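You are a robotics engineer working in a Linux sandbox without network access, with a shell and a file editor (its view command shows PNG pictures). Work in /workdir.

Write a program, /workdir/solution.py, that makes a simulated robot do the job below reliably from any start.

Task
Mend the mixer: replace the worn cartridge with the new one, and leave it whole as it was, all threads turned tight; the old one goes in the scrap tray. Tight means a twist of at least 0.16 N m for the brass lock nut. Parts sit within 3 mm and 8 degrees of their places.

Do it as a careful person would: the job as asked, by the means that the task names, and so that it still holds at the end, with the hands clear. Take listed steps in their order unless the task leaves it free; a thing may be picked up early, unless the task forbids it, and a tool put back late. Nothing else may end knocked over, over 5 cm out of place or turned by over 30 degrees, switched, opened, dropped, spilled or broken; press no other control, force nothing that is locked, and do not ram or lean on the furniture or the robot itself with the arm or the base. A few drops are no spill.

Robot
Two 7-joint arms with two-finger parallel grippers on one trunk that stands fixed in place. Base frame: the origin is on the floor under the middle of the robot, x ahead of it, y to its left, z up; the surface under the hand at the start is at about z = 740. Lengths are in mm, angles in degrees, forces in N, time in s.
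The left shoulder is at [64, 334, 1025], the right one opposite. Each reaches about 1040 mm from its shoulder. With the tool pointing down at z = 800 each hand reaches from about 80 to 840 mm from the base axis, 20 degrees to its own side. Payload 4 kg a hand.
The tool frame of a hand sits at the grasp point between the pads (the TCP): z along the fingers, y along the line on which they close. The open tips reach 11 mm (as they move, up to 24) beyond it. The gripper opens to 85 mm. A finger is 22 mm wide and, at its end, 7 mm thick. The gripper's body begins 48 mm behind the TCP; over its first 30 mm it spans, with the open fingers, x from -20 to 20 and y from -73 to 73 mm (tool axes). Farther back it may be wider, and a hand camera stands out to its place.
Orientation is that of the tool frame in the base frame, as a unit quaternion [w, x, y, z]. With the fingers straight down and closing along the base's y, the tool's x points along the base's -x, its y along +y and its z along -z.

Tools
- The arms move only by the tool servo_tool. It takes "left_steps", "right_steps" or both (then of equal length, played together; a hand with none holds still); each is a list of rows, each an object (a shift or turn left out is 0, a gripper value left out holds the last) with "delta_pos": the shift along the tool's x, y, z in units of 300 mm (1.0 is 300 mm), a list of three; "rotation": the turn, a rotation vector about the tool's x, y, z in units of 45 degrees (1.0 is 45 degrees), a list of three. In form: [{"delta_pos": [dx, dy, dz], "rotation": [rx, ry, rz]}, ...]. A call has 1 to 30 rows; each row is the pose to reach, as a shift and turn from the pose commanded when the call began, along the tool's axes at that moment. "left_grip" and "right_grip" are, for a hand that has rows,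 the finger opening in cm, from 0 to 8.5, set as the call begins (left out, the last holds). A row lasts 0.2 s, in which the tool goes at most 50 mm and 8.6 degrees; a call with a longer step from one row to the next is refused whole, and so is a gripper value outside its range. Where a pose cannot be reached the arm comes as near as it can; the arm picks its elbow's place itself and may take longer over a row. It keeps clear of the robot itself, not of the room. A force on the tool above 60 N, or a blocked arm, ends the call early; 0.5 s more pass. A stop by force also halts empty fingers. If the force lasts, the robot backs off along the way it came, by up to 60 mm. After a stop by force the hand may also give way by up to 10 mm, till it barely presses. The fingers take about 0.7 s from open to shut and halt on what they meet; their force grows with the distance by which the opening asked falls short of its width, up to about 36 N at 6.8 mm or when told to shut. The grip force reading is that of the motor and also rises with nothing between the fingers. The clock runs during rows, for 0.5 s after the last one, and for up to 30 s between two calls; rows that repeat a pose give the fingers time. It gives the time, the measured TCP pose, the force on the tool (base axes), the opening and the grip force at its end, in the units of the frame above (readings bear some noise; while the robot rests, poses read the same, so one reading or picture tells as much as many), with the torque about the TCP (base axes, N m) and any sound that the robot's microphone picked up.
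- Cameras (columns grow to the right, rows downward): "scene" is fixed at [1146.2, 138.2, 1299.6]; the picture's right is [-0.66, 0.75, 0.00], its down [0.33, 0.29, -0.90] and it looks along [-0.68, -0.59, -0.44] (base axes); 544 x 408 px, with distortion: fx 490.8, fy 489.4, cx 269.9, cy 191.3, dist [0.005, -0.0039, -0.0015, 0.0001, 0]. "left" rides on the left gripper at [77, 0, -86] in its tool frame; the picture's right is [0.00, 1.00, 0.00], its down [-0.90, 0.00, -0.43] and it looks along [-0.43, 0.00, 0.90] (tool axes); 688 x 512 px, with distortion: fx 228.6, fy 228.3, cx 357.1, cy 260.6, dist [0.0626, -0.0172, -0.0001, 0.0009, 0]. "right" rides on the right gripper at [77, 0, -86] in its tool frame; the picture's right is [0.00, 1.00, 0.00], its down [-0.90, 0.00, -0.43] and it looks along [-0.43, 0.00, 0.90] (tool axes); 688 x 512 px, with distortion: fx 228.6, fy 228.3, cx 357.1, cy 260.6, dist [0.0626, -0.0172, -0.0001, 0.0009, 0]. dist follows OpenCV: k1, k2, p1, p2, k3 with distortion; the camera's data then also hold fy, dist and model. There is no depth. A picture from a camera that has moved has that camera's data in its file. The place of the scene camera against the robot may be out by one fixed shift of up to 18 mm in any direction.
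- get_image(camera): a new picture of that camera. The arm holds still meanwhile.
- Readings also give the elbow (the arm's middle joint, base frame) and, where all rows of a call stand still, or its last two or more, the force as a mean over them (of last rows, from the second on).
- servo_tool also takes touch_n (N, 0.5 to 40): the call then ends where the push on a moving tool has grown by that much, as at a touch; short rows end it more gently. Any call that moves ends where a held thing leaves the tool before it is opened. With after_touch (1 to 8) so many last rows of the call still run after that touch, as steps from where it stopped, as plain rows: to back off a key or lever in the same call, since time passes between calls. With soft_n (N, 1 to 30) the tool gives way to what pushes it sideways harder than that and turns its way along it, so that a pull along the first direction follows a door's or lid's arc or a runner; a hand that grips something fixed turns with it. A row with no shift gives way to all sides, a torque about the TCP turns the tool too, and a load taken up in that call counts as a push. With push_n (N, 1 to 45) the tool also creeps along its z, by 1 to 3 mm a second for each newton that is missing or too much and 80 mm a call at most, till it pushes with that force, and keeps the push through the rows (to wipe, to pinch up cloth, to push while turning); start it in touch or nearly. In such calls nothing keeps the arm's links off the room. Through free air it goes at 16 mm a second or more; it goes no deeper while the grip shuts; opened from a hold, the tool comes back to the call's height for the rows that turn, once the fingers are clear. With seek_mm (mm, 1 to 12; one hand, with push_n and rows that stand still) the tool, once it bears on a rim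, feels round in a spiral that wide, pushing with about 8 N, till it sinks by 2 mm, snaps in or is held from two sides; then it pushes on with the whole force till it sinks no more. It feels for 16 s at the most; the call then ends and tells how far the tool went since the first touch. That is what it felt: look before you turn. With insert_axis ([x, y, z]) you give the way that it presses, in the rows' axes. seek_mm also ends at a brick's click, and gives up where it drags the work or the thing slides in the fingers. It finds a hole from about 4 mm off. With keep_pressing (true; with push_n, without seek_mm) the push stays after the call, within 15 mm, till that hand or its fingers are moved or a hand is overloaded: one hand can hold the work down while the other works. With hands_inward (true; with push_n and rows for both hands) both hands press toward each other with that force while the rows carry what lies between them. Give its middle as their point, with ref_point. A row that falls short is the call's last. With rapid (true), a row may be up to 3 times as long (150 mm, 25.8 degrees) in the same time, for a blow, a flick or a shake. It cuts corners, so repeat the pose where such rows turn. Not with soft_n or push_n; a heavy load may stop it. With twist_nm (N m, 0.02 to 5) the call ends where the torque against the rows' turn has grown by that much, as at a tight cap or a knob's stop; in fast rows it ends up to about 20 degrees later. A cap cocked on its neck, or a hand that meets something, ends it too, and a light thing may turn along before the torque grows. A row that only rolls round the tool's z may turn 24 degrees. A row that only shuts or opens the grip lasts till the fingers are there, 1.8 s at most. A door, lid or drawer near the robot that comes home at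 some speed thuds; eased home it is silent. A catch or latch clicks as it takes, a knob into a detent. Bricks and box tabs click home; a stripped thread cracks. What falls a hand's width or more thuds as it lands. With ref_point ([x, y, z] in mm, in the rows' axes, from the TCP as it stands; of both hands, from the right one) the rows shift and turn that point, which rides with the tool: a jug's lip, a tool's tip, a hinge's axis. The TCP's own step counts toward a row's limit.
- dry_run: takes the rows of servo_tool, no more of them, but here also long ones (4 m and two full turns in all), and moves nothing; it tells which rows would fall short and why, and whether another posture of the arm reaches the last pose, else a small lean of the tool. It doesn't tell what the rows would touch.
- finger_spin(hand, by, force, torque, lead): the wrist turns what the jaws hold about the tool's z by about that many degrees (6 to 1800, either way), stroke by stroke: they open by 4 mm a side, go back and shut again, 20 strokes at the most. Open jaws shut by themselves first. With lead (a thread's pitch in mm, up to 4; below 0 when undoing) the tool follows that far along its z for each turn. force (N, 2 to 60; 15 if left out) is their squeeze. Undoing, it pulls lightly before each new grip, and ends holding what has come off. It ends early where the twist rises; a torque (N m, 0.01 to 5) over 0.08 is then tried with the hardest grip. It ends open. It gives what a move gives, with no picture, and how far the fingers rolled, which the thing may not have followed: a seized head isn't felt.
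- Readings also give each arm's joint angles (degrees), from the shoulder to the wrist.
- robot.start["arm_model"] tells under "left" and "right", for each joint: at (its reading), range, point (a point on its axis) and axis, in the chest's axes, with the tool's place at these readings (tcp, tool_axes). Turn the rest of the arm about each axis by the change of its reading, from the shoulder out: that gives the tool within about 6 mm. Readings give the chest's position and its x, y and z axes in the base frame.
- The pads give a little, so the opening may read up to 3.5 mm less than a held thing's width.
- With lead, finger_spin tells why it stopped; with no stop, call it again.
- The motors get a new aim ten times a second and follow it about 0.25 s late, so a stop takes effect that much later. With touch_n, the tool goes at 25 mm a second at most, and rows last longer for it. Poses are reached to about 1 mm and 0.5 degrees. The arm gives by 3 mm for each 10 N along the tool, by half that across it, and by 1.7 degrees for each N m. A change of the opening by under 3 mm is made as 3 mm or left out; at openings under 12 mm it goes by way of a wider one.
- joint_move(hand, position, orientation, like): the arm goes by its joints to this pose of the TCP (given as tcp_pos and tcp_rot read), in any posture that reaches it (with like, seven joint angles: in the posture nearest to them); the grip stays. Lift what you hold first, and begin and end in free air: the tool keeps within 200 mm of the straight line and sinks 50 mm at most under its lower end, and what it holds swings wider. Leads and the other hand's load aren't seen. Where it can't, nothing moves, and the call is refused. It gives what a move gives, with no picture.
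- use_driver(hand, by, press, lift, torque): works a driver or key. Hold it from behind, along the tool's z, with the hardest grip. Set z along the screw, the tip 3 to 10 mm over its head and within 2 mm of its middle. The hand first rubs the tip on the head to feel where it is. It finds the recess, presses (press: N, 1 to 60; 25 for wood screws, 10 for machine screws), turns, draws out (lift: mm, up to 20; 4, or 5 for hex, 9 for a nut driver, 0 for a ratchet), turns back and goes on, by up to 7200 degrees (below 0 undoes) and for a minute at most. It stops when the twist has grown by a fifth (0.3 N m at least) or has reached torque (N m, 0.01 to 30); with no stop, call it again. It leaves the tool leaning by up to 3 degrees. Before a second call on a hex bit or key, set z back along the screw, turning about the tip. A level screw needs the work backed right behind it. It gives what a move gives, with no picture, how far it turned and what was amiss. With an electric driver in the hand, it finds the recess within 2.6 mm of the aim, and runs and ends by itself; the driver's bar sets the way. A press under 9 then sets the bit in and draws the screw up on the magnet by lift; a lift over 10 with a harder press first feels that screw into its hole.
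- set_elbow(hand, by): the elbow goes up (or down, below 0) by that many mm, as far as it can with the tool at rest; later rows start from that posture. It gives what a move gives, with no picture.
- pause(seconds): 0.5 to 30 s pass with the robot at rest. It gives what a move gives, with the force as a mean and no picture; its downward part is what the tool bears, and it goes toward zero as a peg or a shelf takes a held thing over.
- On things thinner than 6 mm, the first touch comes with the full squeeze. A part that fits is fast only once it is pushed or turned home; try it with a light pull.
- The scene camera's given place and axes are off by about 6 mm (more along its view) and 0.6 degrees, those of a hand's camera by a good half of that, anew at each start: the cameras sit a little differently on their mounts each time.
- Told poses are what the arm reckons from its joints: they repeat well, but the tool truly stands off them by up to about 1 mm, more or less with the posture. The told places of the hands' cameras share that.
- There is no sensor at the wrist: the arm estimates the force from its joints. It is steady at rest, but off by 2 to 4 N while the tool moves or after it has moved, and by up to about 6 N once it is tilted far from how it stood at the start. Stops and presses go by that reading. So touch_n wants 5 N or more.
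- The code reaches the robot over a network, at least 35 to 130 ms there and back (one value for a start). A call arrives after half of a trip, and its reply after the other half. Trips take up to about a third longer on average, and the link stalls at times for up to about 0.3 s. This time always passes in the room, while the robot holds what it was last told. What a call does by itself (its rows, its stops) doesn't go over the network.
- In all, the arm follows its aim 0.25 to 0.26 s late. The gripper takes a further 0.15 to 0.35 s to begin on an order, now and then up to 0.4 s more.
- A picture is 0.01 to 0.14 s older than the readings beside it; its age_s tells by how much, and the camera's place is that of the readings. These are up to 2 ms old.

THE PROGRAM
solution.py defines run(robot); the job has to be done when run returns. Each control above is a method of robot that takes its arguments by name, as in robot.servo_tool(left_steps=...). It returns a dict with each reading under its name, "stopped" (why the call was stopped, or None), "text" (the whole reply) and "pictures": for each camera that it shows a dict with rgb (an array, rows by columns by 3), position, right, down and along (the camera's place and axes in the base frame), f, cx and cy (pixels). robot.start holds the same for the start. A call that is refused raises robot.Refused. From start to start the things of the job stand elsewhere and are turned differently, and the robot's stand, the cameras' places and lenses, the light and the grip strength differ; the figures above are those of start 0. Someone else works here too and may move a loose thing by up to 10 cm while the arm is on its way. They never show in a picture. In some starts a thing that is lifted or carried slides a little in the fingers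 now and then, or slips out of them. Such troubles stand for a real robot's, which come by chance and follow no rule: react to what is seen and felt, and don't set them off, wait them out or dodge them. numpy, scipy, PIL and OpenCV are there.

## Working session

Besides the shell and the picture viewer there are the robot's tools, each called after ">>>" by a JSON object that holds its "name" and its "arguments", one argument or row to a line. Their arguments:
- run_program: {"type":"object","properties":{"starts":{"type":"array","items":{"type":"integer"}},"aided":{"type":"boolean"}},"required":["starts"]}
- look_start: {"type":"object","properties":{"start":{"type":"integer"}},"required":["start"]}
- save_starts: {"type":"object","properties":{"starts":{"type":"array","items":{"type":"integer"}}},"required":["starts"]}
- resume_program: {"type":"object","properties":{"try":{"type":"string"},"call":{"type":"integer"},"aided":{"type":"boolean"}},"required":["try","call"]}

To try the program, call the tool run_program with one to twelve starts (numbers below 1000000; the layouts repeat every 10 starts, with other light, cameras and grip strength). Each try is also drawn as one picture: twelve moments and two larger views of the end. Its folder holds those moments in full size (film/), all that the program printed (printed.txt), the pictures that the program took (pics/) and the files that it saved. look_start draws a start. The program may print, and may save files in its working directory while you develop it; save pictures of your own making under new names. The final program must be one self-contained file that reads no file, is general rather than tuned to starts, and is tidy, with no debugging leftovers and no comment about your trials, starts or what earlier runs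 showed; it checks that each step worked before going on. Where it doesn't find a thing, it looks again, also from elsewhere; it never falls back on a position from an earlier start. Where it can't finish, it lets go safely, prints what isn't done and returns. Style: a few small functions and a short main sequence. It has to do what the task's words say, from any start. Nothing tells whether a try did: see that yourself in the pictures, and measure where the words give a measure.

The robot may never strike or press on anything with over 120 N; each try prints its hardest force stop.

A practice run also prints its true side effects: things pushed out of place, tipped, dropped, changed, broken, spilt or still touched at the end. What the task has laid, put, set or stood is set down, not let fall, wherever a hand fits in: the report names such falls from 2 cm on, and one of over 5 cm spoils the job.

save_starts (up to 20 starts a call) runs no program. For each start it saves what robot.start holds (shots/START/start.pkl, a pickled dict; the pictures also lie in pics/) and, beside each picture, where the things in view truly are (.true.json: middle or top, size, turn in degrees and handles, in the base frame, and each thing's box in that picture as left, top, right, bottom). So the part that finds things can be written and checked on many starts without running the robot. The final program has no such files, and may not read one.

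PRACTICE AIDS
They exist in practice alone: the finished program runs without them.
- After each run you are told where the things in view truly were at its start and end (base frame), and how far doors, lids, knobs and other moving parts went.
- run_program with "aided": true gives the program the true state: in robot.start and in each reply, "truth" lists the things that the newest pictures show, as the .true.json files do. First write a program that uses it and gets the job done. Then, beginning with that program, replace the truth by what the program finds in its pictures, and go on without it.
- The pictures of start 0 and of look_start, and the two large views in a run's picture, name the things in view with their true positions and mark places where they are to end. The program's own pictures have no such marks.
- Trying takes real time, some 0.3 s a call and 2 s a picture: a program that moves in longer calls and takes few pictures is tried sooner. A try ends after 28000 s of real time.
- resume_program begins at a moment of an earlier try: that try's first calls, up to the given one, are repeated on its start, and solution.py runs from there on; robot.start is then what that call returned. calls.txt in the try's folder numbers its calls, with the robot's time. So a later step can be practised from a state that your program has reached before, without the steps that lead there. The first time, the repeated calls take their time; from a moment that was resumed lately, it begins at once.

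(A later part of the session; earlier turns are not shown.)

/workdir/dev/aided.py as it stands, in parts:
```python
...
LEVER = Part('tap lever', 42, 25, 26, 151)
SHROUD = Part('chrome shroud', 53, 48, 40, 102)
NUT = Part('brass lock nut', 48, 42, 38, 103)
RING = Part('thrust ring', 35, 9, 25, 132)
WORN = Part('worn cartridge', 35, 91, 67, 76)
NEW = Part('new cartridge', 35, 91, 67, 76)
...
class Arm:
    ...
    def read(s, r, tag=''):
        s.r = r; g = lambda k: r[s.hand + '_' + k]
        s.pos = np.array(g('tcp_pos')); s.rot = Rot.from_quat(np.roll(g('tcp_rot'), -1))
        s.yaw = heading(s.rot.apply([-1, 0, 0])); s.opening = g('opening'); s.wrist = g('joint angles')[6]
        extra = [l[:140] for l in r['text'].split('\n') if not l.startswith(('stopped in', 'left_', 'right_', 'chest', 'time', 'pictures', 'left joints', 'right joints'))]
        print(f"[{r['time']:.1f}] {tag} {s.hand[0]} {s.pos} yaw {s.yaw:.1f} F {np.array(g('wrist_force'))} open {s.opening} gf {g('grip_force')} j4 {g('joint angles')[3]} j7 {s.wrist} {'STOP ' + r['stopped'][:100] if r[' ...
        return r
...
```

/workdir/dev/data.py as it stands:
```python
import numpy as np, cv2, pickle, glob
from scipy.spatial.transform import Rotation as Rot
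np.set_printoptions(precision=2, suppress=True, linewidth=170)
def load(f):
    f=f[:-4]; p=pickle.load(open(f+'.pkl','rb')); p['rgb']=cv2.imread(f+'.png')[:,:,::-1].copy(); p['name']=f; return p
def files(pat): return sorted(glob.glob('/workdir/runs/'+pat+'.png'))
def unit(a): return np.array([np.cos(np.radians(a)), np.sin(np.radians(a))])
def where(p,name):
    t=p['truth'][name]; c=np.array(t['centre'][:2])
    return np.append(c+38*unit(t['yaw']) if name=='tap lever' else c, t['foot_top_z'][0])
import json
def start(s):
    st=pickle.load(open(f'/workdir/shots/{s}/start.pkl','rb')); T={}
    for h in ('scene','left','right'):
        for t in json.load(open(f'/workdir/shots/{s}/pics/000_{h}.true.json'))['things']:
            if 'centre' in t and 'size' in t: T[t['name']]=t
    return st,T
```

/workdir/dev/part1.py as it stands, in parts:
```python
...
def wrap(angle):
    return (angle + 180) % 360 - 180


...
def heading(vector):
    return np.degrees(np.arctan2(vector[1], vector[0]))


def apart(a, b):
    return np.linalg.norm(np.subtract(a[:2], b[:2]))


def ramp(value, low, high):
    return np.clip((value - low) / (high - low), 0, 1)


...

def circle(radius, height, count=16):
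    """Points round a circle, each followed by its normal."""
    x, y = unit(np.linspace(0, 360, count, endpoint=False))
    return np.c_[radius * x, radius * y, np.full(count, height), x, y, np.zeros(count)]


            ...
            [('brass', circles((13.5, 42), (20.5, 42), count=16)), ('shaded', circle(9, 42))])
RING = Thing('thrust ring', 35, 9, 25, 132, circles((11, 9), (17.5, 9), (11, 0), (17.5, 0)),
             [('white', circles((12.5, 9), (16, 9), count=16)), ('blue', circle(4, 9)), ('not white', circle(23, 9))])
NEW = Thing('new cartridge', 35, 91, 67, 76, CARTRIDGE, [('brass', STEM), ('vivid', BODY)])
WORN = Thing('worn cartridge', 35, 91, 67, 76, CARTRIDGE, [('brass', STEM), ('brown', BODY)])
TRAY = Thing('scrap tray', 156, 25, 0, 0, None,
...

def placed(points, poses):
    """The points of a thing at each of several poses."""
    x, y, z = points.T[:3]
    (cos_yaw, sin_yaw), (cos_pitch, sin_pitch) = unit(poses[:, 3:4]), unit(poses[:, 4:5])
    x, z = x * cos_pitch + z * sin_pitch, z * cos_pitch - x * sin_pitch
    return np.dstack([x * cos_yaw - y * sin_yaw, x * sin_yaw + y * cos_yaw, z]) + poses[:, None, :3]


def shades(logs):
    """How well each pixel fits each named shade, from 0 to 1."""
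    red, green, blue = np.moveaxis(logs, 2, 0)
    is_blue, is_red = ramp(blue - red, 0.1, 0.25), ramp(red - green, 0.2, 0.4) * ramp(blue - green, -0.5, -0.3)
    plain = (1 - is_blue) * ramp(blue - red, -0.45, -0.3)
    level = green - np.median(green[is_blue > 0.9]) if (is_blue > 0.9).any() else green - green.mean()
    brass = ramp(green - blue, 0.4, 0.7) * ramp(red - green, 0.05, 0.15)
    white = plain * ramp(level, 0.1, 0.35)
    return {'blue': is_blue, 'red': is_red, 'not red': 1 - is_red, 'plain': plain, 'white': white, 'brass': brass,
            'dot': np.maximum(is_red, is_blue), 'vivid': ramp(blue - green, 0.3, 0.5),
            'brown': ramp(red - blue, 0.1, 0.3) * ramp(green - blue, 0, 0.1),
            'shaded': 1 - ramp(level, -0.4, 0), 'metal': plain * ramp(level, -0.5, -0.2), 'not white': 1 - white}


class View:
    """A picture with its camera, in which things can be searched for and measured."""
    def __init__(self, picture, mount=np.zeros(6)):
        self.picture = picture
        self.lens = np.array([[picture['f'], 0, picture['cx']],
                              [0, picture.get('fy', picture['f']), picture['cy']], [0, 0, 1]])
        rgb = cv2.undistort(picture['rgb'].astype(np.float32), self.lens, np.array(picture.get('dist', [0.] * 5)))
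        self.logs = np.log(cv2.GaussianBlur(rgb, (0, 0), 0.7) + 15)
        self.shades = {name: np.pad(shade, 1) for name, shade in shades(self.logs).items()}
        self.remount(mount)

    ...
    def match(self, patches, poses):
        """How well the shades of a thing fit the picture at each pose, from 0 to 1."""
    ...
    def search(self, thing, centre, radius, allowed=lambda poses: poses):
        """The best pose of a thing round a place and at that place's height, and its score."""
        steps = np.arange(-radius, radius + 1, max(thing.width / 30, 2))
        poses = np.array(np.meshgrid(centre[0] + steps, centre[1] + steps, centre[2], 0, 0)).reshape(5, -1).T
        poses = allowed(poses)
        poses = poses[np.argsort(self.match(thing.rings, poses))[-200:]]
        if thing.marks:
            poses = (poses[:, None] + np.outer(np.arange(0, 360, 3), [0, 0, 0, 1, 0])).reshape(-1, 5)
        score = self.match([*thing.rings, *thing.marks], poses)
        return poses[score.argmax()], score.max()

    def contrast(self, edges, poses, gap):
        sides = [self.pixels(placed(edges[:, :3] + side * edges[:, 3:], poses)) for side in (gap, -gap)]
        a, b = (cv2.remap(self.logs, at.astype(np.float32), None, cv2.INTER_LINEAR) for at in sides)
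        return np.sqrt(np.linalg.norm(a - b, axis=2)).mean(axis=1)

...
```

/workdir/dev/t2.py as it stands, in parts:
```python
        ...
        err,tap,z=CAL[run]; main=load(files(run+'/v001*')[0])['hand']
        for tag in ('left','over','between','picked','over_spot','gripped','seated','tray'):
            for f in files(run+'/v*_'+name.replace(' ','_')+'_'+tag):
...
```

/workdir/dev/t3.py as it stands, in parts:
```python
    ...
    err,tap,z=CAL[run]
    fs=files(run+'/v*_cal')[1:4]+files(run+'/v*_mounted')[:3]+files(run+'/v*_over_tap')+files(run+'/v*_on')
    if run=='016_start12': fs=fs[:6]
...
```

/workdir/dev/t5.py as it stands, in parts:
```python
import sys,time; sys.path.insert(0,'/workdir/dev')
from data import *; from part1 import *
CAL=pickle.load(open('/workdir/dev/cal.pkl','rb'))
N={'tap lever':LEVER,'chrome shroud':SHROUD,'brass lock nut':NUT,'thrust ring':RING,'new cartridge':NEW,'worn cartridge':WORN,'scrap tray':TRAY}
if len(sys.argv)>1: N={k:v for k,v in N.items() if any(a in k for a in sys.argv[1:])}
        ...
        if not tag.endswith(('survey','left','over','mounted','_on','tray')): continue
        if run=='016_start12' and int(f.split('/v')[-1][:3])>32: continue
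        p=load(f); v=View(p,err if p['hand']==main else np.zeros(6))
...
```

```bash
cd /workdir && cat > dev/t6.py <<'E'
import sys,time; sys.path.insert(0,'/workdir/dev')
from data import *; from part1 import *
CAL=pickle.load(open('/workdir/dev/cal.pkl','rb'))
N={'tap lever':LEVER,'chrome shroud':SHROUD,'brass lock nut':NUT,'thrust ring':RING,'new cartridge':NEW,'worn cartridge':WORN}
for n,th in N.items():
  print('==',n)
  for run in CAL:
    err,tap,z=CAL[run]; p0=load(files(run+'/v002*')[0]); main=p0['hand']; bias=np.r_[tap-p0['truth']['chrome shroud']['centre'][:2],z-927]
    for tag in ('lifted','over_tap','over_spot','on','mounted'):
      for f in files(run+'/v*_'+n.replace(' ','_')+'_'+tag):
        if run=='016_start12' and int(f.split('/v')[-1][:3])>32: continue
        p=load(f)
        if p['hand']!=main: continue
        v=View(p,err); R=Rotation.from_quat(p['q']); yaw=heading(R.apply([-1,0,0]))
        c=where(p,n)
        if th is LEVER: c[2]=p['truth'][n]['foot_top_z'][1]-25.5
        g=np.r_[p['tcp']-[0,0,th.hold],yaw,0] if tag not in('on','mounted') else np.r_[tap,z-176+th.seat,yaw,0]
        o=[]
        for pitch in (0,1.5):
            a=v.fit(th.edges,g,[1.5,1.5,3,2*(th is LEVER),pitch]); e=a[:3]-c-bias
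            o.append('%s y%5.1f p%5.1f c%.2f'%(np.array([e[:2]@unit(yaw),e[:2]@unit(yaw+90),e[2]]).round(1),wrap(a[3]-yaw),a[4],v.contrast(th.edges,a[None],1)[0]))
        print(run[4:].ljust(8),tag.ljust(9),'true dz %5.1f tilt %d'%(c[2]+bias[2]-g[2],p['truth'][n]['tilt']),' | '.join(x.ljust(42) for x in o),'m%.2f'%v.match(th.rings,a[None])[0])
E
time python3 dev/t6.py
```

```text
== tap lever
start5   lifted    true dz  -0.3 tilt 3 [-0.6  1.  -0.6] y  0.5 p  0.0 c0.85       | [-2.9  0.9  0.7] y  0.7 p  2.9 c0.86       m1.00
start5   over_tap  true dz  -1.0 tilt 1 [-2.9  0.5  1.5] y  1.5 p  0.0 c0.86       | [-2.3  0.5  1.1] y  1.5 p -0.7 c0.86       m0.97
start5   over_spot true dz  -0.7 tilt 3 [-0.5 -0.  -0.3] y  0.9 p  0.0 c0.92       | [-2.5  0.   1. ] y  0.8 p  2.4 c0.93       m1.00
start5   on        true dz   0.5 tilt 3 [-0.   0.4 -0.5] y  2.5 p  0.0 c0.73       | [-3.   0.3  1.9] y  2.5 p  3.4 c0.75       m1.00
start5   mounted   true dz   0.5 tilt 3 [-0.3 -0.1  0.1] y  0.0 p  0.0 c0.75       | [-2.8 -0.1  2.2] y  0.1 p  2.9 c0.76       m1.00
start9   lifted    true dz   0.5 tilt 3 [-0.5  1.  -0.1] y -0.5 p  0.0 c0.81       | [-2.8  1.1  1.1] y -0.6 p  3.1 c0.83       m1.00
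start9   over_tap  true dz  -0.5 tilt 0 [-2.3 -0.1  1.9] y -1.0 p  0.0 c0.81       | [-2.7 -0.1  2.1] y -1.1 p  0.6 c0.81       m0.96
start9   over_spot true dz   0.7 tilt 3 [-1.   0.5 -0.6] y -0.6 p  0.0 c0.89       | [-3.9  0.5  1.1] y -0.6 p  3.7 c0.91       m1.00
start9   on        true dz   0.5 tilt 3 [-0.3  0.4 -0.6] y -1.2 p  0.0 c0.72       | [-2.8  0.5  1.5] y -1.1 p  2.9 c0.73       m1.00
start9   mounted   true dz   0.5 tilt 3 [-0.1 -0.2 -0.7] y -0.2 p  0.0 c0.72       | [-2.6 -0.2  1.5] y -0.2 p  2.9 c0.73       m1.00
start12  lifted    true dz   0.1 tilt 3 [-0.5  0.  -0.1] y  0.2 p  0.0 c0.80       | [-3.8 -0.   1.7] y  0.2 p  4.1 c0.82       m1.00
start12  over_spot true dz   0.9 tilt 3 [ 0.1  0.1 -0.5] y  0.3 p  0.0 c0.89       | [-3.2  0.1  1.6] y  0.3 p  3.8 c0.91       m1.00
start12  mounted   true dz   0.5 tilt 3 [ 0.1 -0.3 -0.3] y -0.4 p  0.0 c0.72       | [-2.7 -0.3  2.1] y -0.3 p  3.2 c0.74       m1.00
start7   lifted    true dz   1.1 tilt 3 [ 0.4  0.3 -0.7] y -0.1 p  0.0 c0.86       | [-1.5  0.3  0.4] y -0.1 p  2.5 c0.86       m1.00
start7   over_spot true dz   0.9 tilt 3 [ 0.   0.1 -1. ] y -0.0 p  0.0 c0.95       | [-2.3  0.1  0.4] y -0.1 p  2.6 c0.96       m1.00
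start7   mounted   true dz   0.5 tilt 3 [ 0.2 -0.1 -0.6] y  0.0 p  0.0 c0.75       | [-2.1 -0.   1. ] y -0.0 p  2.9 c0.77       m1.00
start0   lifted    true dz   0.8 tilt 3 [-0.3 -0.2 -0.7] y -0.7 p  0.0 c0.82       | [-3.1 -0.2  0.9] y -0.7 p  3.5 c0.84       m1.00
start0   over_spot true dz   0.0 tilt 3 [ 0.1 -0.3 -0.2] y -0.5 p  0.0 c0.91       | [-2.5 -0.3  1.4] y -0.5 p  3.3 c0.93       m1.00
start0   mounted   true dz   0.5 tilt 3 [ 0.1 -0.4 -0.7] y  0.1 p  0.0 c0.73       | [-3.  -0.4  2. ] y  0.1 p  3.6 c0.74       m1.00
start8   lifted    true dz   1.6 tilt 3 [-0.4  0.2 -1.2] y -0.4 p  0.0 c0.88       | [-2.5  0.2  0.2] y -0.4 p  2.3 c0.88       m1.00
start8   over_spot true dz   1.6 tilt 3 [-0.2  1.1 -1.3] y -0.3 p  0.0 c0.98       | [-2.8  1.1  0.3] y -0.3 p  2.9 c1.00       m1.00
start8   mounted   true dz   0.5 tilt 3 [ 0.2  0.2 -1. ] y -0.2 p  0.0 c0.79       | [-2.4  0.2  1.2] y -0.1 p  3.1 c0.80       m1.00
== chrome shroud
start5   lifted    true dz  -1.7 tilt 0 [-1.4  0.6  1.2] y -0.0 p  0.0 c0.78       | [-3.4  0.7  2.1] y  0.0 p  1.5 c0.78       m0.53
start5   over_tap  true dz  -1.9 tilt 0 [-1.2  0.6  1.9] y  0.0 p  0.0 c0.80       | [-4.   1.1  3.3] y  0.0 p  1.9 c0.79       m0.54
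start5   over_spot true dz  -2.3 tilt 0 [-1.3  0.4  1.6] y  0.0 p  0.0 c0.81       | [-1.1  0.5  1. ] y -0.0 p  1.5 c0.83       m0.59
start5   on        true dz   0.0 tilt 0 [-2.4 -0.7  3.7] y -0.0 p  0.0 c0.80       | [-4.9 -0.7  5.2] y -0.0 p  2.2 c0.80       m0.77
start5   mounted   true dz   0.0 tilt 0 [-0.5 -0.   1.6] y  0.0 p  0.0 c0.77       | [-4.1 -0.1  3.9] y  0.0 p  3.0 c0.77       m0.66
start9   lifted    true dz  -0.9 tilt 0 [-1.6  1.8  1.6] y  0.0 p  0.0 c0.77       | [-3.1  1.7  2.2] y -0.0 p  1.2 c0.77       m0.52
start9   over_tap  true dz  -0.7 tilt 1 [-1.7  0.7  1.9] y  0.0 p  0.0 c0.77       | [-2.2  0.7  2.1] y  0.0 p  0.4 c0.77       m0.52
start9   over_spot true dz  -0.1 tilt 0 [-0.5 -0.2  0.3] y -0.0 p  0.0 c0.78       | [-5.3 -0.2  3.2] y  0.0 p  2.6 c0.77       m0.56
start9   on        true dz   0.0 tilt 0 [-2.4 -0.3  3.4] y -0.0 p  0.0 c0.81       | [-4.8 -0.3  4.8] y  0.0 p  2.2 c0.81       m0.78
start9   mounted   true dz   0.0 tilt 0 [-0.4  0.1  1.3] y  0.0 p  0.0 c0.76       | [-5.7  0.1  4.8] y  0.0 p  4.4 c0.78       m0.68
start12  lifted    true dz  -1.4 tilt 0 [-1.2  0.3  1.2] y  0.0 p  0.0 c0.78       | [-3.4  0.4  2.5] y  0.0 p  1.3 c0.79       m0.50
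start12  over_spot true dz  -0.8 tilt 0 [-0.6  0.1  0.5] y  0.0 p  0.0 c0.83       | [-2.1  0.1  1.1] y -0.0 p  1.1 c0.84       m0.40
start12  mounted   true dz   0.0 tilt 0 [-0.7 -0.2  1.8] y  0.0 p  0.0 c0.76       | [-5.5 -0.3  5. ] y  0.0 p  3.8 c0.77       m0.67
start7   lifted    true dz  -0.1 tilt 0 [-0.6  0.7  0.3] y  0.0 p  0.0 c0.78       | [-2.4  0.7  1.3] y -0.0 p  1.2 c0.79       m0.52
start7   over_spot true dz   0.5 tilt 0 [-2.3  0.   1.5] y -0.0 p  0.0 c0.83       | [-3.6 -0.   2.1] y -0.0 p  1.3 c0.83       m0.59
start7   mounted   true dz   0.0 tilt 0 [-0.4  0.1  0.5] y  0.0 p  0.0 c0.79       | [-4.6  0.2  3.3] y  0.0 p  3.3 c0.80       m0.68
start0   lifted    true dz  -0.3 tilt 0 [-0.6  0.6  0.6] y  0.0 p  0.0 c0.76       | [-2.5  1.   1.7] y  0.0 p  1.0 c0.76       m0.53
start0   over_spot true dz   0.0 tilt 0 [-0.4  0.1 -0.3] y  0.0 p  0.0 c0.84       | [-0.4  0.1 -0.3] y  0.0 p -0.0 c0.84       m0.34
start0   mounted   true dz   0.0 tilt 0 [-1.9 -0.2  3.1] y  0.0 p  0.0 c0.77       | [-4.7 -0.   3.9] y -0.0 p  3.6 c0.78       m0.72
start8   lifted    true dz  -1.0 tilt 0 [-1.8  0.6  1.4] y  0.0 p  0.0 c0.81       | [-4.2  0.5  2.5] y  0.0 p  1.6 c0.82       m0.52
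start8   over_spot true dz  -1.1 tilt 0 [ 1.3  0.2 -0.5] y -0.0 p  0.0 c0.86       | [-1.5  0.2  0.8] y  0.0 p  2.0 c0.88       m0.59
start8   mounted   true dz   0.0 tilt 0 [-0.6 -0.1  0.8] y  0.0 p  0.0 c0.84       | [-5.2 -0.1  3.7] y  0.0 p  3.9 c0.86       m0.69
== brass lock nut
start5   lifted    true dz  -1.4 tilt 0 [0.6 0.  0.9] y  0.0 p  0.0 c0.83          | [0.3 0.  1. ] y  0.0 p  0.4 c0.83          m1.00
start5   over_tap  true dz  -0.9 tilt 0 [0.8 0.1 0.1] y  0.0 p  0.0 c0.83          | [0.8 0.1 0.1] y  0.0 p -0.0 c0.83          m1.00
start5   over_spot true dz  -7.2 tilt 0 [-1.1  0.3  1.2] y -0.0 p  0.0 c0.82       | [-1.5  0.2  1.1] y -0.0 p  0.6 c0.83       m1.00
start5   on        true dz   0.0 tilt 0 [-5.2 -0.7  5.9] y  0.0 p  0.0 c0.70       | [-8.3 -1.1  7.9] y  0.0 p  3.0 c0.71       m0.80
start5   mounted   true dz   0.0 tilt 0 [-3.4 -0.8  4.4] y -0.0 p  0.0 c0.64       | [-3.5 -0.1  0.7] y  0.0 p  3.7 c0.68       m0.41
start9   lifted    true dz   0.4 tilt 0 [-1.5 -0.1 -0.1] y -0.0 p  0.0 c0.80       | [-1.7 -0.1 -0. ] y -0.0 p  0.7 c0.81       m1.00
start9   over_tap  true dz  -0.1 tilt 0 [-1.3  0.3  0.2] y  0.0 p  0.0 c0.81       | [-1.7  0.3  0.3] y  0.0 p  0.9 c0.82       m1.00
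start9   over_spot true dz   0.2 tilt 0 [-1.2  0.3  0.2] y  0.0 p  0.0 c0.76       | [-1.5  0.3  0.3] y  0.0 p  0.4 c0.76       m1.00
start9   on        true dz   0.0 tilt 0 [-4.7 -0.   6.8] y  0.0 p  0.0 c0.67       | [-4.1  0.4  2.2] y -0.0 p  2.7 c0.68       m0.79
start9   mounted   true dz   0.0 tilt 0 [ 0.   0.2 -0.6] y  0.0 p  0.0 c0.64       | [-5.2  0.4  2.3] y -0.0 p  5.3 c0.66       m0.46
start12  lifted    true dz  -0.1 tilt 0 [-0.1 -0.1  0. ] y  0.0 p  0.0 c0.80       | [-0.3 -0.1 -0.2] y  0.0 p  1.1 c0.80       m1.00
start12  over_spot true dz  -0.7 tilt 0 [-0.6  0.2  0.5] y  0.0 p  0.0 c0.77       | [-0.8  0.2  0.5] y  0.0 p  0.2 c0.77       m1.00
start12  mounted   true dz   0.0 tilt 0 [-3.6 -0.8  4.9] y  0.0 p  0.0 c0.64       | [-3.5 -0.1  1. ] y  0.0 p  3.6 c0.70       m0.56
start7   lifted    true dz   0.6 tilt 0 [ 0.1 -0.8  0.2] y -0.0 p  0.0 c0.84       | [ 0.  -0.8  0.2] y  0.0 p  0.2 c0.84       m1.00
start7   over_spot true dz   1.0 tilt 0 [-0.2 -0.6 -0.1] y -0.0 p  0.0 c0.82       | [-0.3 -0.7 -0.1] y  0.0 p -0.1 c0.82       m1.00
start7   mounted   true dz   0.0 tilt 0 [-0.2  0.1 -1. ] y -0.0 p  0.0 c0.69       | [-4.   0.1  0.8] y  0.0 p  4.3 c0.70       m0.47
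start0   lifted    true dz -62.7 tilt 0 [-16.4  -4.6  70.7] y -0.0 p  0.0 c0.51    | [-1.9  0.4 47.5] y -0.0 p  7.2 c0.49       m0.08
start0   mounted   true dz   0.0 tilt 0 [-3.9 -0.8  5.1] y  0.0 p  0.0 c0.60       | [-3.1 -0.1  0.1] y  0.0 p  3.7 c0.65       m0.42
start8   lifted    true dz -61.7 tilt 0 [-36.4 -18.2 107.8] y  0.0 p  0.0 c0.41    | [-3.6 -0.3 45.7] y  0.0 p  4.9 c0.45       m0.29
start8   mounted   true dz   0.0 tilt 0 [-0.3  0.3 -1.1] y -0.0 p  0.0 c0.71       | [-4.4  0.1  1. ] y -0.0 p  4.5 c0.73       m0.50
== thrust ring
start5   lifted    true dz  -1.6 tilt 0 [-1.9 -0.1  1.8] y -0.0 p  0.0 c0.69       | [-1.1 -0.1  1. ] y -0.0 p -2.1 c0.70       m0.26
start5   over_tap  true dz  -1.1 tilt 0 [-2.  -0.3  1.8] y -0.0 p  0.0 c0.69       | [-0.9 -0.3  0.9] y -0.0 p -3.5 c0.70       m0.17
start5   over_spot true dz  -2.2 tilt 0 [-1.9 -0.3  2.3] y -0.0 p  0.0 c0.76       | [-0.6 -0.3  0.7] y -0.0 p -3.2 c0.78       m0.89
start5   on        true dz   0.0 tilt 0 [-4.  -0.7  8. ] y  0.0 p  0.0 c0.76       | [-2.3 -0.7  9.1] y  0.0 p-12.8 c0.83       m0.74
start5   mounted   true dz   0.0 tilt 0 [-4.8 -0.4  7.9] y  0.0 p  0.0 c0.73       | [-3.  -0.5  7.9] y -0.0 p-10.1 c0.77       m0.00
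start9   lifted    true dz  -1.3 tilt 0 [-2.   0.7  1.8] y -0.0 p  0.0 c0.65       | [-0.5  0.7  0.2] y  0.0 p -4.4 c0.67       m0.00
start9   over_tap  true dz  -0.1 tilt 0 [-1.6  0.2  1.2] y -0.0 p  0.0 c0.66       | [-0.2  0.2 -0.2] y  0.0 p -4.0 c0.68       m0.00
start9   over_spot true dz  -0.2 tilt 0 [-1.9  0.6  0.8] y -0.0 p  0.0 c0.62       | [-0.   0.5 -1.1] y -0.0 p -5.5 c0.64       m0.64
start9   on        true dz   0.0 tilt 0 [-3.9  0.1  7.8] y  0.0 p  0.0 c0.76       | [-2.2  0.   7.3] y  0.0 p -9.5 c0.80       m0.71
start9   mounted   true dz   0.0 tilt 0 [-4.2  0.2  7.8] y  0.0 p  0.0 c0.72       | [-2.2  0.3  6.6] y  0.0 p-10.0 c0.76       m0.00
start12  lifted    true dz  -0.5 tilt 0 [-2.  -0.3  0.6] y  0.0 p  0.0 c0.68       | [-0.8 -0.3 -0.7] y -0.0 p -2.7 c0.69       m0.00
start12  over_spot true dz  -1.5 tilt 0 [-1.9  0.1  2.6] y  0.0 p  0.0 c0.75       | [-0.4  0.1  0.8] y  0.0 p -3.6 c0.76       m0.81
start12  mounted   true dz   0.0 tilt 0 [-4.3 -0.3  7.7] y  0.0 p  0.0 c0.72       | [-1.6 -0.3  6.8] y -0.0 p-14.4 c0.78       m0.00
start7   lifted    true dz  -0.6 tilt 0 [-1.6  0.   1. ] y  0.0 p  0.0 c0.72       | [-0.5  0.1 -0.2] y  0.0 p -3.0 c0.73       m0.00
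start7   over_spot true dz   0.0 tilt 0 [-1.9 -0.4  0.8] y  0.0 p  0.0 c0.77       | [-0.5 -0.4 -0.8] y  0.0 p -3.4 c0.79       m0.85
start7   mounted   true dz   0.0 tilt 0 [-3.2  0.   6.7] y  0.0 p  0.0 c0.74       | [-0.9 -0.2  6.5] y  0.0 p-11.4 c0.78       m0.00
== new cartridge
start5   over_tap  true dz  -3.1 tilt 2 [-0.8 -1.  -0.2] y  0.0 p  0.0 c0.63       | [-0.2 -1.1  1.3] y  0.0 p -1.6 c0.64       m0.94
start5   on        true dz   0.0 tilt 0 [-2.  -0.3  0.2] y -0.0 p  0.0 c0.56       | [-0.2 -0.3  5.9] y -0.0 p -3.6 c0.60       m0.78
start9   over_tap  true dz  -1.1 tilt 1 [-1.8  0.7 -0.6] y -0.0 p  0.0 c0.67       | [-1.8  0.7  0.1] y  0.0 p -0.6 c0.68       m0.98
start9   on        true dz   0.0 tilt 0 [-7.   0.4  7.7] y  0.0 p  0.0 c0.55       | [-0.   0.5  5.7] y  0.0 p -3.7 c0.59       m0.77
== worn cartridge
start5   lifted    true dz  -2.6 tilt 0 [-1.2  0.1 -0.1] y -0.0 p  0.0 c0.62       | [-4.  -0.2  9.3] y  0.0 p -6.5 c0.63       m1.00
start5   mounted   true dz   0.0 tilt 0 [-5.8 -0.7  7.2] y  0.0 p  0.0 c0.56       | [ 0.7 -0.8  3.5] y -0.0 p -2.9 c0.58       m1.00
start9   lifted    true dz  -0.6 tilt 0 [-0.9  0.6 -1.5] y  0.0 p  0.0 c0.61       | [-3.4  0.6 10.5] y -0.0 p -7.8 c0.62       m1.00
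start9   mounted   true dz   0.0 tilt 0 [-1.1  0.  -0.7] y  0.0 p  0.0 c0.53       | [0.3 0.2 2.8] y  0.0 p -2.5 c0.56          m1.00
start12  lifted    true dz  -0.9 tilt 0 [-1.1  0.2 -0.9] y  0.0 p  0.0 c0.64       | [-1.2  0.2  0.3] y  0.0 p -0.9 c0.65       m1.00
start12  mounted   true dz   0.0 tilt 0 [-6.  -0.6  6.8] y  0.0 p  0.0 c0.56       | [-0.1 -0.6  3.1] y  0.0 p -2.5 c0.58       m1.00
start7   lifted    true dz  -0.6 tilt 1 [-1.3  0.3 -0.9] y  0.0 p  0.0 c0.65       | [-1.   0.3 -0.5] y -0.0 p -0.7 c0.66       m1.00
start7   mounted   true dz   0.0 tilt 0 [-1.  -0.2 -0.4] y -0.0 p  0.0 c0.57       | [0.9 0.  3. ] y  0.0 p -2.9 c0.60          m1.00
real	1m3.634s
user	1m4.970s
sys	0m1.992s
```

```bash
cd /workdir && cat > dev/t7.py <<'E'
import sys,time; sys.path.insert(0,'/workdir/dev')
from data import *; from part1 import *
CAL=pickle.load(open('/workdir/dev/cal.pkl','rb'))
N={'tap lever':LEVER,'chrome shroud':SHROUD,'brass lock nut':NUT,'thrust ring':RING,'new cartridge':NEW,'worn cartridge':WORN}
def arc(r,h,mid,span=160,n=24):
    x,y=unit(mid+np.linspace(-span/2,span/2,n)); return np.c_[r*x,r*y,np.full(n,h),x,y,np.zeros(n)]
M={'chrome shroud':[(12,47,0),(12,47,180),(25,46,0),(26.5,0,180)],'brass lock nut':[(11.5,42,0),(11.5,42,180),(22.5,42,0),(23.5,0,180)],
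   'thrust ring':[(11,9,180),(17.5,9,0),(11,0,0),(17.5,0,180)],'new cartridge':[(4.5,90.5,0),(4.5,72,180),(10.8,72,0),(17.3,4,180),(17.3,0,180)],
   'tap lever':[(7.5,25,0),(7.5,25,180),(18,25,0),(21,0,180)]}
tiles=[]
for n in M:
  th=N[n]; D=[]
  for run in CAL:
    err,tap,z=CAL[run]; p0=load(files(run+'/v002*')[0]); main=p0['hand']; bias=np.r_[tap-p0['truth']['chrome shroud']['centre'][:2],z-927]
    for tag in ('lifted','over_tap','over_spot','picked','between','over','left','gripped','seated'):
      for f in files(run+'/v*_'+n.replace(' ','_')+'_'+tag)+(files(run+'/v*_worn_cartridge_'+tag) if n=='new cartridge' else []):
        if run=='016_start12' and int(f.split('/v')[-1][:3])>32: continue
        p=load(f); nn='worn cartridge' if 'worn' in f else n
        if p['hand']!=main: continue
        v=View(p,err); c=where(p,nn)
        if th is LEVER: c[2]=p['truth'][n]['foot_top_z'][1]-25.5
        if apart(c,p['tcp'])>6 or (tag=='lifted' and c[2]<880 and 'nut' in n): continue
        c=c+bias; D.append((v,np.r_[c,heading(c-v.place),0],tag))
  m=[list(a) for a in M[n]]
  for it in range(2):
    E=np.vstack([arc(*a) for a in m])
    D=[(v,v.fit(E,g,[.8,.8,0,0,0]),t) for v,g,t in D]
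    for a in m:
        S={}
        for dr in np.arange(-1.5,1.51,.25):
            for dh in np.arange(-2,2.1,.5):
                e=arc(a[0]+dr,a[1]+dh,a[2]); S[dr,dh]=np.mean([v.contrast(e,g[None],.5)[0] for v,g,t in D[::1]])
        k=max(S,key=S.get); print(n,len(D),it,a,'->',a[0]+k[0],a[1]+k[1],round(S[k],2))
        if it==0: a[0]+=k[0]; a[1]+=k[1]
E
time python3 dev/t7.py | sed 's/np.float64//g; s/np.float32//g; s/[()]//g'
```

```text
chrome shroud 34 0 [12, 47, 0] -> 12.0 47.5 0.8
chrome shroud 34 0 [12, 47, 180] -> 12.0 47.5 0.65
chrome shroud 34 0 [25, 46, 0] -> 25.0 46.0 0.59
chrome shroud 34 0 [26.5, 0, 180] -> 26.75 -1.0 0.43
chrome shroud 34 1 [12.0, 47.5, 0] -> 11.75 48.0 0.8
chrome shroud 34 1 [12.0, 47.5, 180] -> 12.0 48.0 0.64
chrome shroud 34 1 [25.0, 46.0, 0] -> 25.0 46.0 0.59
chrome shroud 34 1 [26.75, -1.0, 180] -> 26.75 -1.0 0.43
brass lock nut 22 0 [11.5, 42, 0] -> 11.25 42.5 0.92
brass lock nut 22 0 [11.5, 42, 180] -> 11.5 42.0 0.76
brass lock nut 22 0 [22.5, 42, 0] -> 22.25 42.0 0.7
brass lock nut 22 0 [23.5, 0, 180] -> 23.75 0.5 0.59
brass lock nut 22 1 [11.25, 42.5, 0] -> 11.5 42.0 0.92
brass lock nut 22 1 [11.5, 42.0, 180] -> 11.75 42.5 0.76
brass lock nut 22 1 [22.25, 42.0, 0] -> 22.25 42.0 0.69
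brass lock nut 22 1 [23.75, 0.5, 180] -> 23.5 -0.5 0.59
thrust ring 26 0 [11, 9, 180] -> 11.0 8.0 0.88
thrust ring 26 0 [17.5, 9, 0] -> 17.25 10.0 0.64
thrust ring 26 0 [11, 0, 0] -> 12.0 0.0 0.51
thrust ring 26 0 [17.5, 0, 180] -> 17.5 0.0 0.76
thrust ring 26 1 [11.0, 8.0, 180] -> 11.0 8.0 0.89
thrust ring 26 1 [17.25, 10.0, 0] -> 17.5 10.0 0.64
thrust ring 26 1 [12.0, 0.0, 0] -> 12.0 0.0 0.51
thrust ring 26 1 [17.5, 0.0, 180] -> 17.5 0.0 0.76
new cartridge 18 0 [4.5, 90.5, 0] -> 3.0 91.5 0.72
new cartridge 18 0 [4.5, 72, 180] -> 4.25 73.0 0.67
new cartridge 18 0 [10.8, 72, 0] -> 11.05 71.0 0.54
new cartridge 18 0 [17.3, 4, 180] -> 17.3 2.0 0.57
new cartridge 18 0 [17.3, 0, 180] -> 16.3 -1.0 0.58
new cartridge 18 1 [3.0, 91.5, 0] -> 3.0 91.5 0.72
new cartridge 18 1 [4.25, 73.0, 180] -> 4.25 73.0 0.68
new cartridge 18 1 [11.05, 71.0, 0] -> 11.05 71.0 0.54
new cartridge 18 1 [17.3, 2.0, 180] -> 16.55 0.0 0.59
new cartridge 18 1 [16.3, -1.0, 180] -> 16.55 0.0 0.59
tap lever 34 0 [7.5, 25, 0] -> 7.5 25.0 0.81
tap lever 34 0 [7.5, 25, 180] -> 8.0 26.0 0.76
tap lever 34 0 [18, 25, 0] -> 18.75 23.5 0.57
tap lever 34 0 [21, 0, 180] -> 21.0 -0.5 0.48
tap lever 34 1 [7.5, 25.0, 0] -> 7.5 25.0 0.82
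tap lever 34 1 [8.0, 26.0, 180] -> 7.75 25.5 0.76
tap lever 34 1 [18.75, 23.5, 0] -> 18.75 23.5 0.57
tap lever 34 1 [21.0, -0.5, 180] -> 21.25 0.0 0.48
real	1m54.492s
user	1m52.245s
sys	0m3.246s
```

```bash
cd /workdir && python3 - <<'E'
s=open('dev/part1.py').read()
a=s.index('def circle(radius'); b=s.index('def placed(')
s=s[:a]+'''def arc(radius, height, angles):
    """Points on a level circle, each followed by its normal."""
    x, y = unit(np.asarray(angles))
    return np.c_[radius * x, radius * y, height + 0 * x, x, y, 0 * x]


def circles(*sizes, count=16):
    return np.vstack([arc(radius, height, np.arange(count) * 360 / count) for radius, height in sizes])


def flanks(radius, low, high, count):
    """The two upright outlines of a cylinder."""
    return np.vstack([arc(radius, height, [-100, 100]) for height in np.linspace(low, high, count)])


def line(start, end, height, count):
    x, y = unit(heading(np.subtract(end, start)) + 90)
    return np.c_[np.linspace(start, end, count), np.tile([height, x, y, 0], (count, 1))]


def box(x, y, height):
    return np.vstack([line((15 - x, side * y), (x - 15, side * y), height, 20) for side in (1, -1)] +
                     [line((side * x, 15 - y), (side * x, y - 15), height, 20) for side in (1, -1)])


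# hold: the TCP's height over the foot of a gripped part; seat: that foot's height over the board once fitted.
# edges: outlines for an exact fit; rings, marks: shades that tell where the thing is and how it is turned.
# A thing without marks is round, and counts as turned so that its x points away from the camera.
Thing = namedtuple('Thing', 'name width height hold seat edges rings marks', defaults=[()])

FAR = np.linspace(-80, 80, 24)
NEAR = FAR + 180
DOT = np.vstack([circles((7.6, 25), count=48), line((-6, 0), (6, 0), 25, 12)])
CARTRIDGE = np.vstack([arc(3.7, 91, FAR[::2]), arc(4.3, 73, NEAR[::2]), arc(11, 71, FAR), arc(16.6, 0, NEAR),
                       flanks(4.5, 76, 88, 6), flanks(11.2, 58, 69, 6), flanks(17.4, 5, 40, 12)])
STEM = [('brass', circles((2, 78), (2, 84), (2, 90), count=4)), ('not brass', circles((9, 90)))]
BODY = circles((11, 20), (11, 45), count=8)

LEVER = Thing('lever', 42, 25, 26, 151,
              np.vstack([DOT, circles((18.3, 24.5), count=48)] + [line((25, y), (90, y), 25, 25) for y in (-7, 7)]),
              [('dot', circles((3, 25), (6, 25))), ('metal', circles((9.5, 25), (16, 25)))],
              [('red', line((-4, -4), (4, -4), 25, 4)), ('blue', line((-4, 4), (4, 4), 25, 4)),
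               ('metal', line((25, 0), (85, 0), 25, 12))])
SHROUD = Thing('shroud', 53, 48, 40, 102,
               np.vstack([circles((12, 47.5), count=48), arc(25, 46, FAR), arc(26.7, -0.5, NEAR)]),
               [('metal', circles((14, 47), (22, 46))), ('shaded', circles((10, 47))), ('blue', circles((30, 46)))])
NUT = Thing('lock nut', 48, 42, 38, 103,
            np.vstack([circles((11.5, 42), count=48), arc(22.3, 42, FAR), arc(23.6, 0, NEAR)]),
            [('brass', circles((13.5, 42), (20.5, 42))), ('shaded', circles((9, 42)))])
RING = Thing('thrust ring', 35, 9, 25, 132,
             np.vstack([arc(11, 8, NEAR), arc(17.5, 10, FAR), arc(12, 0, FAR), arc(17.5, 0, NEAR)]),
             [('white', circles((12.5, 9), (16, 9))), ('blue', circles((4, 9))), ('not white', circles((23, 9)))])
NEW = Thing('new cartridge', 35, 91, 67, 76, CARTRIDGE, [*STEM, ('vivid', BODY)])
WORN = Thing('worn cartridge', 35, 91, 67, 76, CARTRIDGE, [*STEM, ('brown', BODY)])
TRAY = Thing('scrap tray', 156, 25, 0, 0, None,
             [('red', circles((20, 10), (40, 20), (55, 25))), ('not red', circles((68, 25), (82, 25)))],
             [('red', box(51, 51, 25)), ('not red', box(60, 60, 25))])
PLATE = Thing('tap', 230, 10, 0, 0, box(95, 65, 10),
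              [('plain', circles((55, 10))), ('blue', circles((120, 10), count=24))],
              [('plain', box(89, 59, 10)), ('blue', box(102, 72, 10))])


'''+s[b:]
s=s.replace("""'brown': ramp(red - blue, 0.1, 0.3) * ramp(green - blue, 0, 0.1),""","""'brown': ramp(red - blue, 0.1, 0.3) * ramp(green - blue, 0, 0.1) * (1 - brass), 'not brass': 1 - brass,""")
s=s.replace("brass = ramp(green - blue, 0.4, 0.7) * ramp(red - green, 0.05, 0.15)","brass = ramp(green - blue, 0.3, 0.6) * ramp(red - green, 0.05, 0.15)")
s=s.replace("""        score = self.match([*thing.rings, *thing.marks], poses)""","""        else:
            poses[:, 3] = heading((poses[:, :3] - self.place).T)
        score = self.match([*thing.rings, *thing.marks], poses)""")
open('dev/part1.py','w').write(s)
t=open('dev/t6.py').read()
t=t.replace("('lifted','over_tap','over_spot','on','mounted')","('lifted','over_tap','over_spot')").replace("for n,th in N.items():","for n,th in list(N.items())[1:]:").replace("        o=[]","        if g[2]-c[2]>30: continue\n        o=[]")
open('dev/t6.py','w').write(t)
E
time python3 dev/t6.py | cut -c1-130
```

```text
== chrome shroud
start5   lifted    true dz  -1.7 tilt 0 [-0.6  0.4  0.3] y -0.0 p  0.0 c0.79       | [-0.5  0.2  0.6] y  0.0 p -1.0 c0.79       m0
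start5   over_tap  true dz  -1.9 tilt 0 [-1.   0.6  1.4] y -0.0 p  0.0 c0.80       | [-0.7  0.6  1.6] y -0.0 p -1.0 c0.81       m0
start5   over_spot true dz  -2.3 tilt 0 [0.1 0.4 0.4] y  0.0 p  0.0 c0.75          | [-0.   0.4  0.4] y -0.0 p  0.2 c0.75       m0
start9   lifted    true dz  -0.9 tilt 0 [-1.   1.3  0.7] y  0.0 p  0.0 c0.79       | [-0.9  1.3  1.1] y  0.0 p -0.8 c0.79       m0
start9   over_tap  true dz  -0.7 tilt 1 [-0.7  0.3  0.7] y  0.0 p  0.0 c0.77       | [-0.4  0.4  1.1] y  0.0 p -1.3 c0.78       m0
start9   over_spot true dz  -0.1 tilt 0 [-0.4 -0.3 -0.1] y -0.0 p  0.0 c0.71       | [-0.2 -0.2  0. ] y  0.0 p -0.5 c0.71       m0
start12  lifted    true dz  -1.4 tilt 0 [-1.2  0.2  0.9] y -0.0 p  0.0 c0.80       | [-1.   0.1  1.1] y  0.0 p -0.9 c0.80       m0
start12  over_spot true dz  -0.8 tilt 0 [-0.   0.  -0.2] y -0.0 p  0.0 c0.72       | [ 0.1  0.  -0. ] y -0.0 p -0.4 c0.72       m0
start7   lifted    true dz  -0.1 tilt 0 [-0.5  0.2 -0. ] y  0.0 p  0.0 c0.80       | [-0.3  0.2  0.1] y  0.0 p -0.7 c0.81       m0
start7   over_spot true dz   0.5 tilt 0 [ 0.2 -0.1 -0.5] y  0.0 p  0.0 c0.75       | [ 0.1 -0.1 -0.1] y  0.0 p -1.2 c0.75       m0
start0   lifted    true dz  -0.3 tilt 0 [-0.5  0.6  0.2] y  0.0 p  0.0 c0.79       | [-0.4  0.6  0.5] y  0.0 p -0.9 c0.79       m0
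start0   over_spot true dz   0.0 tilt 0 [-0.3 -0.  -0.6] y -0.0 p  0.0 c0.73       | [-0.2 -0.  -0.7] y  0.0 p -0.3 c0.73       m0
start8   lifted    true dz  -1.0 tilt 0 [-1.3  0.4  0.5] y  0.0 p  0.0 c0.84       | [-1.   0.3  0.7] y  0.0 p -0.7 c0.84       m0
start8   over_spot true dz  -1.1 tilt 0 [0.2 0.2 0. ] y  0.0 p  0.0 c0.79          | [-0.3  0.2  0.1] y  0.0 p  0.7 c0.80       m0
== brass lock nut
start5   lifted    true dz  -1.4 tilt 0 [0.3 0.  1.2] y  0.0 p  0.0 c1.00          | [0.3 0.  1.2] y  0.0 p  0.2 c1.00          m1
start5   over_tap  true dz  -0.9 tilt 0 [0.9 0.1 0.1] y  0.0 p  0.0 c1.00          | [1.  0.1 0.1] y  0.0 p -0.2 c1.00          m1
start5   over_spot true dz  -7.2 tilt 0 [-1.1  0.2  1.2] y -0.0 p  0.0 c0.97       | [-1.1  0.2  1.2] y  0.0 p -0.0 c0.97       m1
start9   lifted    true dz   0.4 tilt 0 [-1.1 -0.1 -0.1] y -0.0 p  0.0 c0.91       | [-1.5 -0.1 -0.2] y -0.0 p  0.8 c0.92       m1
start9   over_tap  true dz  -0.1 tilt 0 [-0.7  0.3 -0. ] y -0.0 p  0.0 c0.93       | [-1.1  0.3 -0. ] y -0.0 p  0.7 c0.94       m1
start9   over_spot true dz   0.2 tilt 0 [-1.3  0.3  0.3] y  0.0 p  0.0 c0.85       | [-1.   0.2  0.4] y  0.0 p -0.8 c0.85       m1
start12  lifted    true dz  -0.1 tilt 0 [-0.1 -0.1  0.1] y -0.0 p  0.0 c0.95       | [ 0.2 -0.1  0.2] y  0.0 p -0.8 c0.96       m1
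start12  over_spot true dz  -0.7 tilt 0 [-0.6  0.1  0.5] y -0.0 p  0.0 c0.87       | [-0.3  0.1  0.8] y  0.0 p -1.1 c0.87       m1
start7   lifted    true dz   0.6 tilt 0 [ 0.2 -0.8  0.2] y  0.0 p  0.0 c1.01       | [ 0.3 -0.9  0.1] y -0.0 p -0.0 c1.01       m1
start7   over_spot true dz   1.0 tilt 0 [-0.3 -0.6 -0.1] y -0.0 p  0.0 c0.93       | [-0.2 -0.6 -0. ] y -0.0 p -0.3 c0.93       m1
== thrust ring
start5   lifted    true dz  -1.6 tilt 0 [-1.  -0.1  0.6] y -0.0 p  0.0 c0.91       | [-0.9 -0.1  0.6] y -0.0 p -0.3 c0.91       m0
start5   over_tap  true dz  -1.1 tilt 0 [-1.1 -0.3  0.7] y -0.0 p  0.0 c0.92       | [-1.  -0.3  0.5] y  0.0 p -0.4 c0.93       m0
start5   over_spot true dz  -2.2 tilt 0 [-0.7 -0.3  0.3] y -0.0 p  0.0 c1.03       | [-0.6 -0.3  0.2] y -0.0 p -0.3 c1.04       m0
start9   lifted    true dz  -1.3 tilt 0 [-1.1  0.7  0.2] y -0.0 p  0.0 c0.86       | [-0.6  0.7 -0.3] y  0.0 p -1.3 c0.86       m0
start9   over_tap  true dz  -0.1 tilt 0 [-0.7  0.2 -0.2] y  0.0 p  0.0 c0.88       | [-0.3  0.2 -0.7] y  0.0 p -1.2 c0.88       m0
start9   over_spot true dz  -0.2 tilt 0 [-1.1  0.6 -0.5] y  0.0 p  0.0 c0.77       | [-0.3  0.5 -1.4] y  0.0 p -1.9 c0.78       m0
start12  lifted    true dz  -0.5 tilt 0 [-1.  -0.2 -0.8] y -0.0 p  0.0 c0.90       | [-0.6 -0.2 -1.2] y  0.0 p -1.2 c0.90       m0
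start12  over_spot true dz  -1.5 tilt 0 [-0.6  0.2  0.4] y  0.0 p  0.0 c1.00       | [-0.2  0.2 -0.1] y  0.0 p -0.9 c1.00       m0
start7   lifted    true dz  -0.6 tilt 0 [-0.5  0.1 -0.7] y  0.0 p  0.0 c0.96       | [-0.4  0.1 -0.8] y  0.0 p -0.3 c0.96       m0
start7   over_spot true dz   0.0 tilt 0 [-0.6 -0.4 -1.2] y  0.0 p  0.0 c1.01       | [-0.2 -0.4 -1.7] y -0.0 p -0.9 c1.02       m0
== new cartridge
start5   over_tap  true dz  -3.1 tilt 2 [ 0.4 -0.9 -0.6] y  0.0 p  0.0 c0.84       | [ 0.4 -0.9 -0.9] y  0.0 p  0.3 c0.84       m0
start9   over_tap  true dz  -1.1 tilt 1 [-2.1  0.8  0.5] y -0.0 p  0.0 c0.89       | [-2.1  0.8  0.1] y  0.0 p  0.3 c0.89       m0
== worn cartridge
start5   lifted    true dz  -2.6 tilt 0 [-1.8  0.1  1.1] y  0.0 p  0.0 c0.84       | [-2.   0.1  2.2] y  0.0 p -0.8 c0.84       m0
start9   lifted    true dz  -0.6 tilt 0 [-1.5  0.4 -0.1] y -0.0 p  0.0 c0.82       | [-1.7  0.4  1. ] y -0.0 p -0.8 c0.83       m0
start12  lifted    true dz  -0.9 tilt 0 [-1.5  0.2  0.1] y  0.0 p  0.0 c0.86       | [-1.7  0.1  0.9] y -0.0 p -0.5 c0.86       m0
start7   lifted    true dz  -0.6 tilt 1 [-2.   0.1  0.3] y  0.0 p  0.0 c0.85       | [-2.2  0.1  1. ] y  0.0 p -0.6 c0.86       m0
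real	0m23.245s
user	0m23.158s
sys	0m0.590s
```

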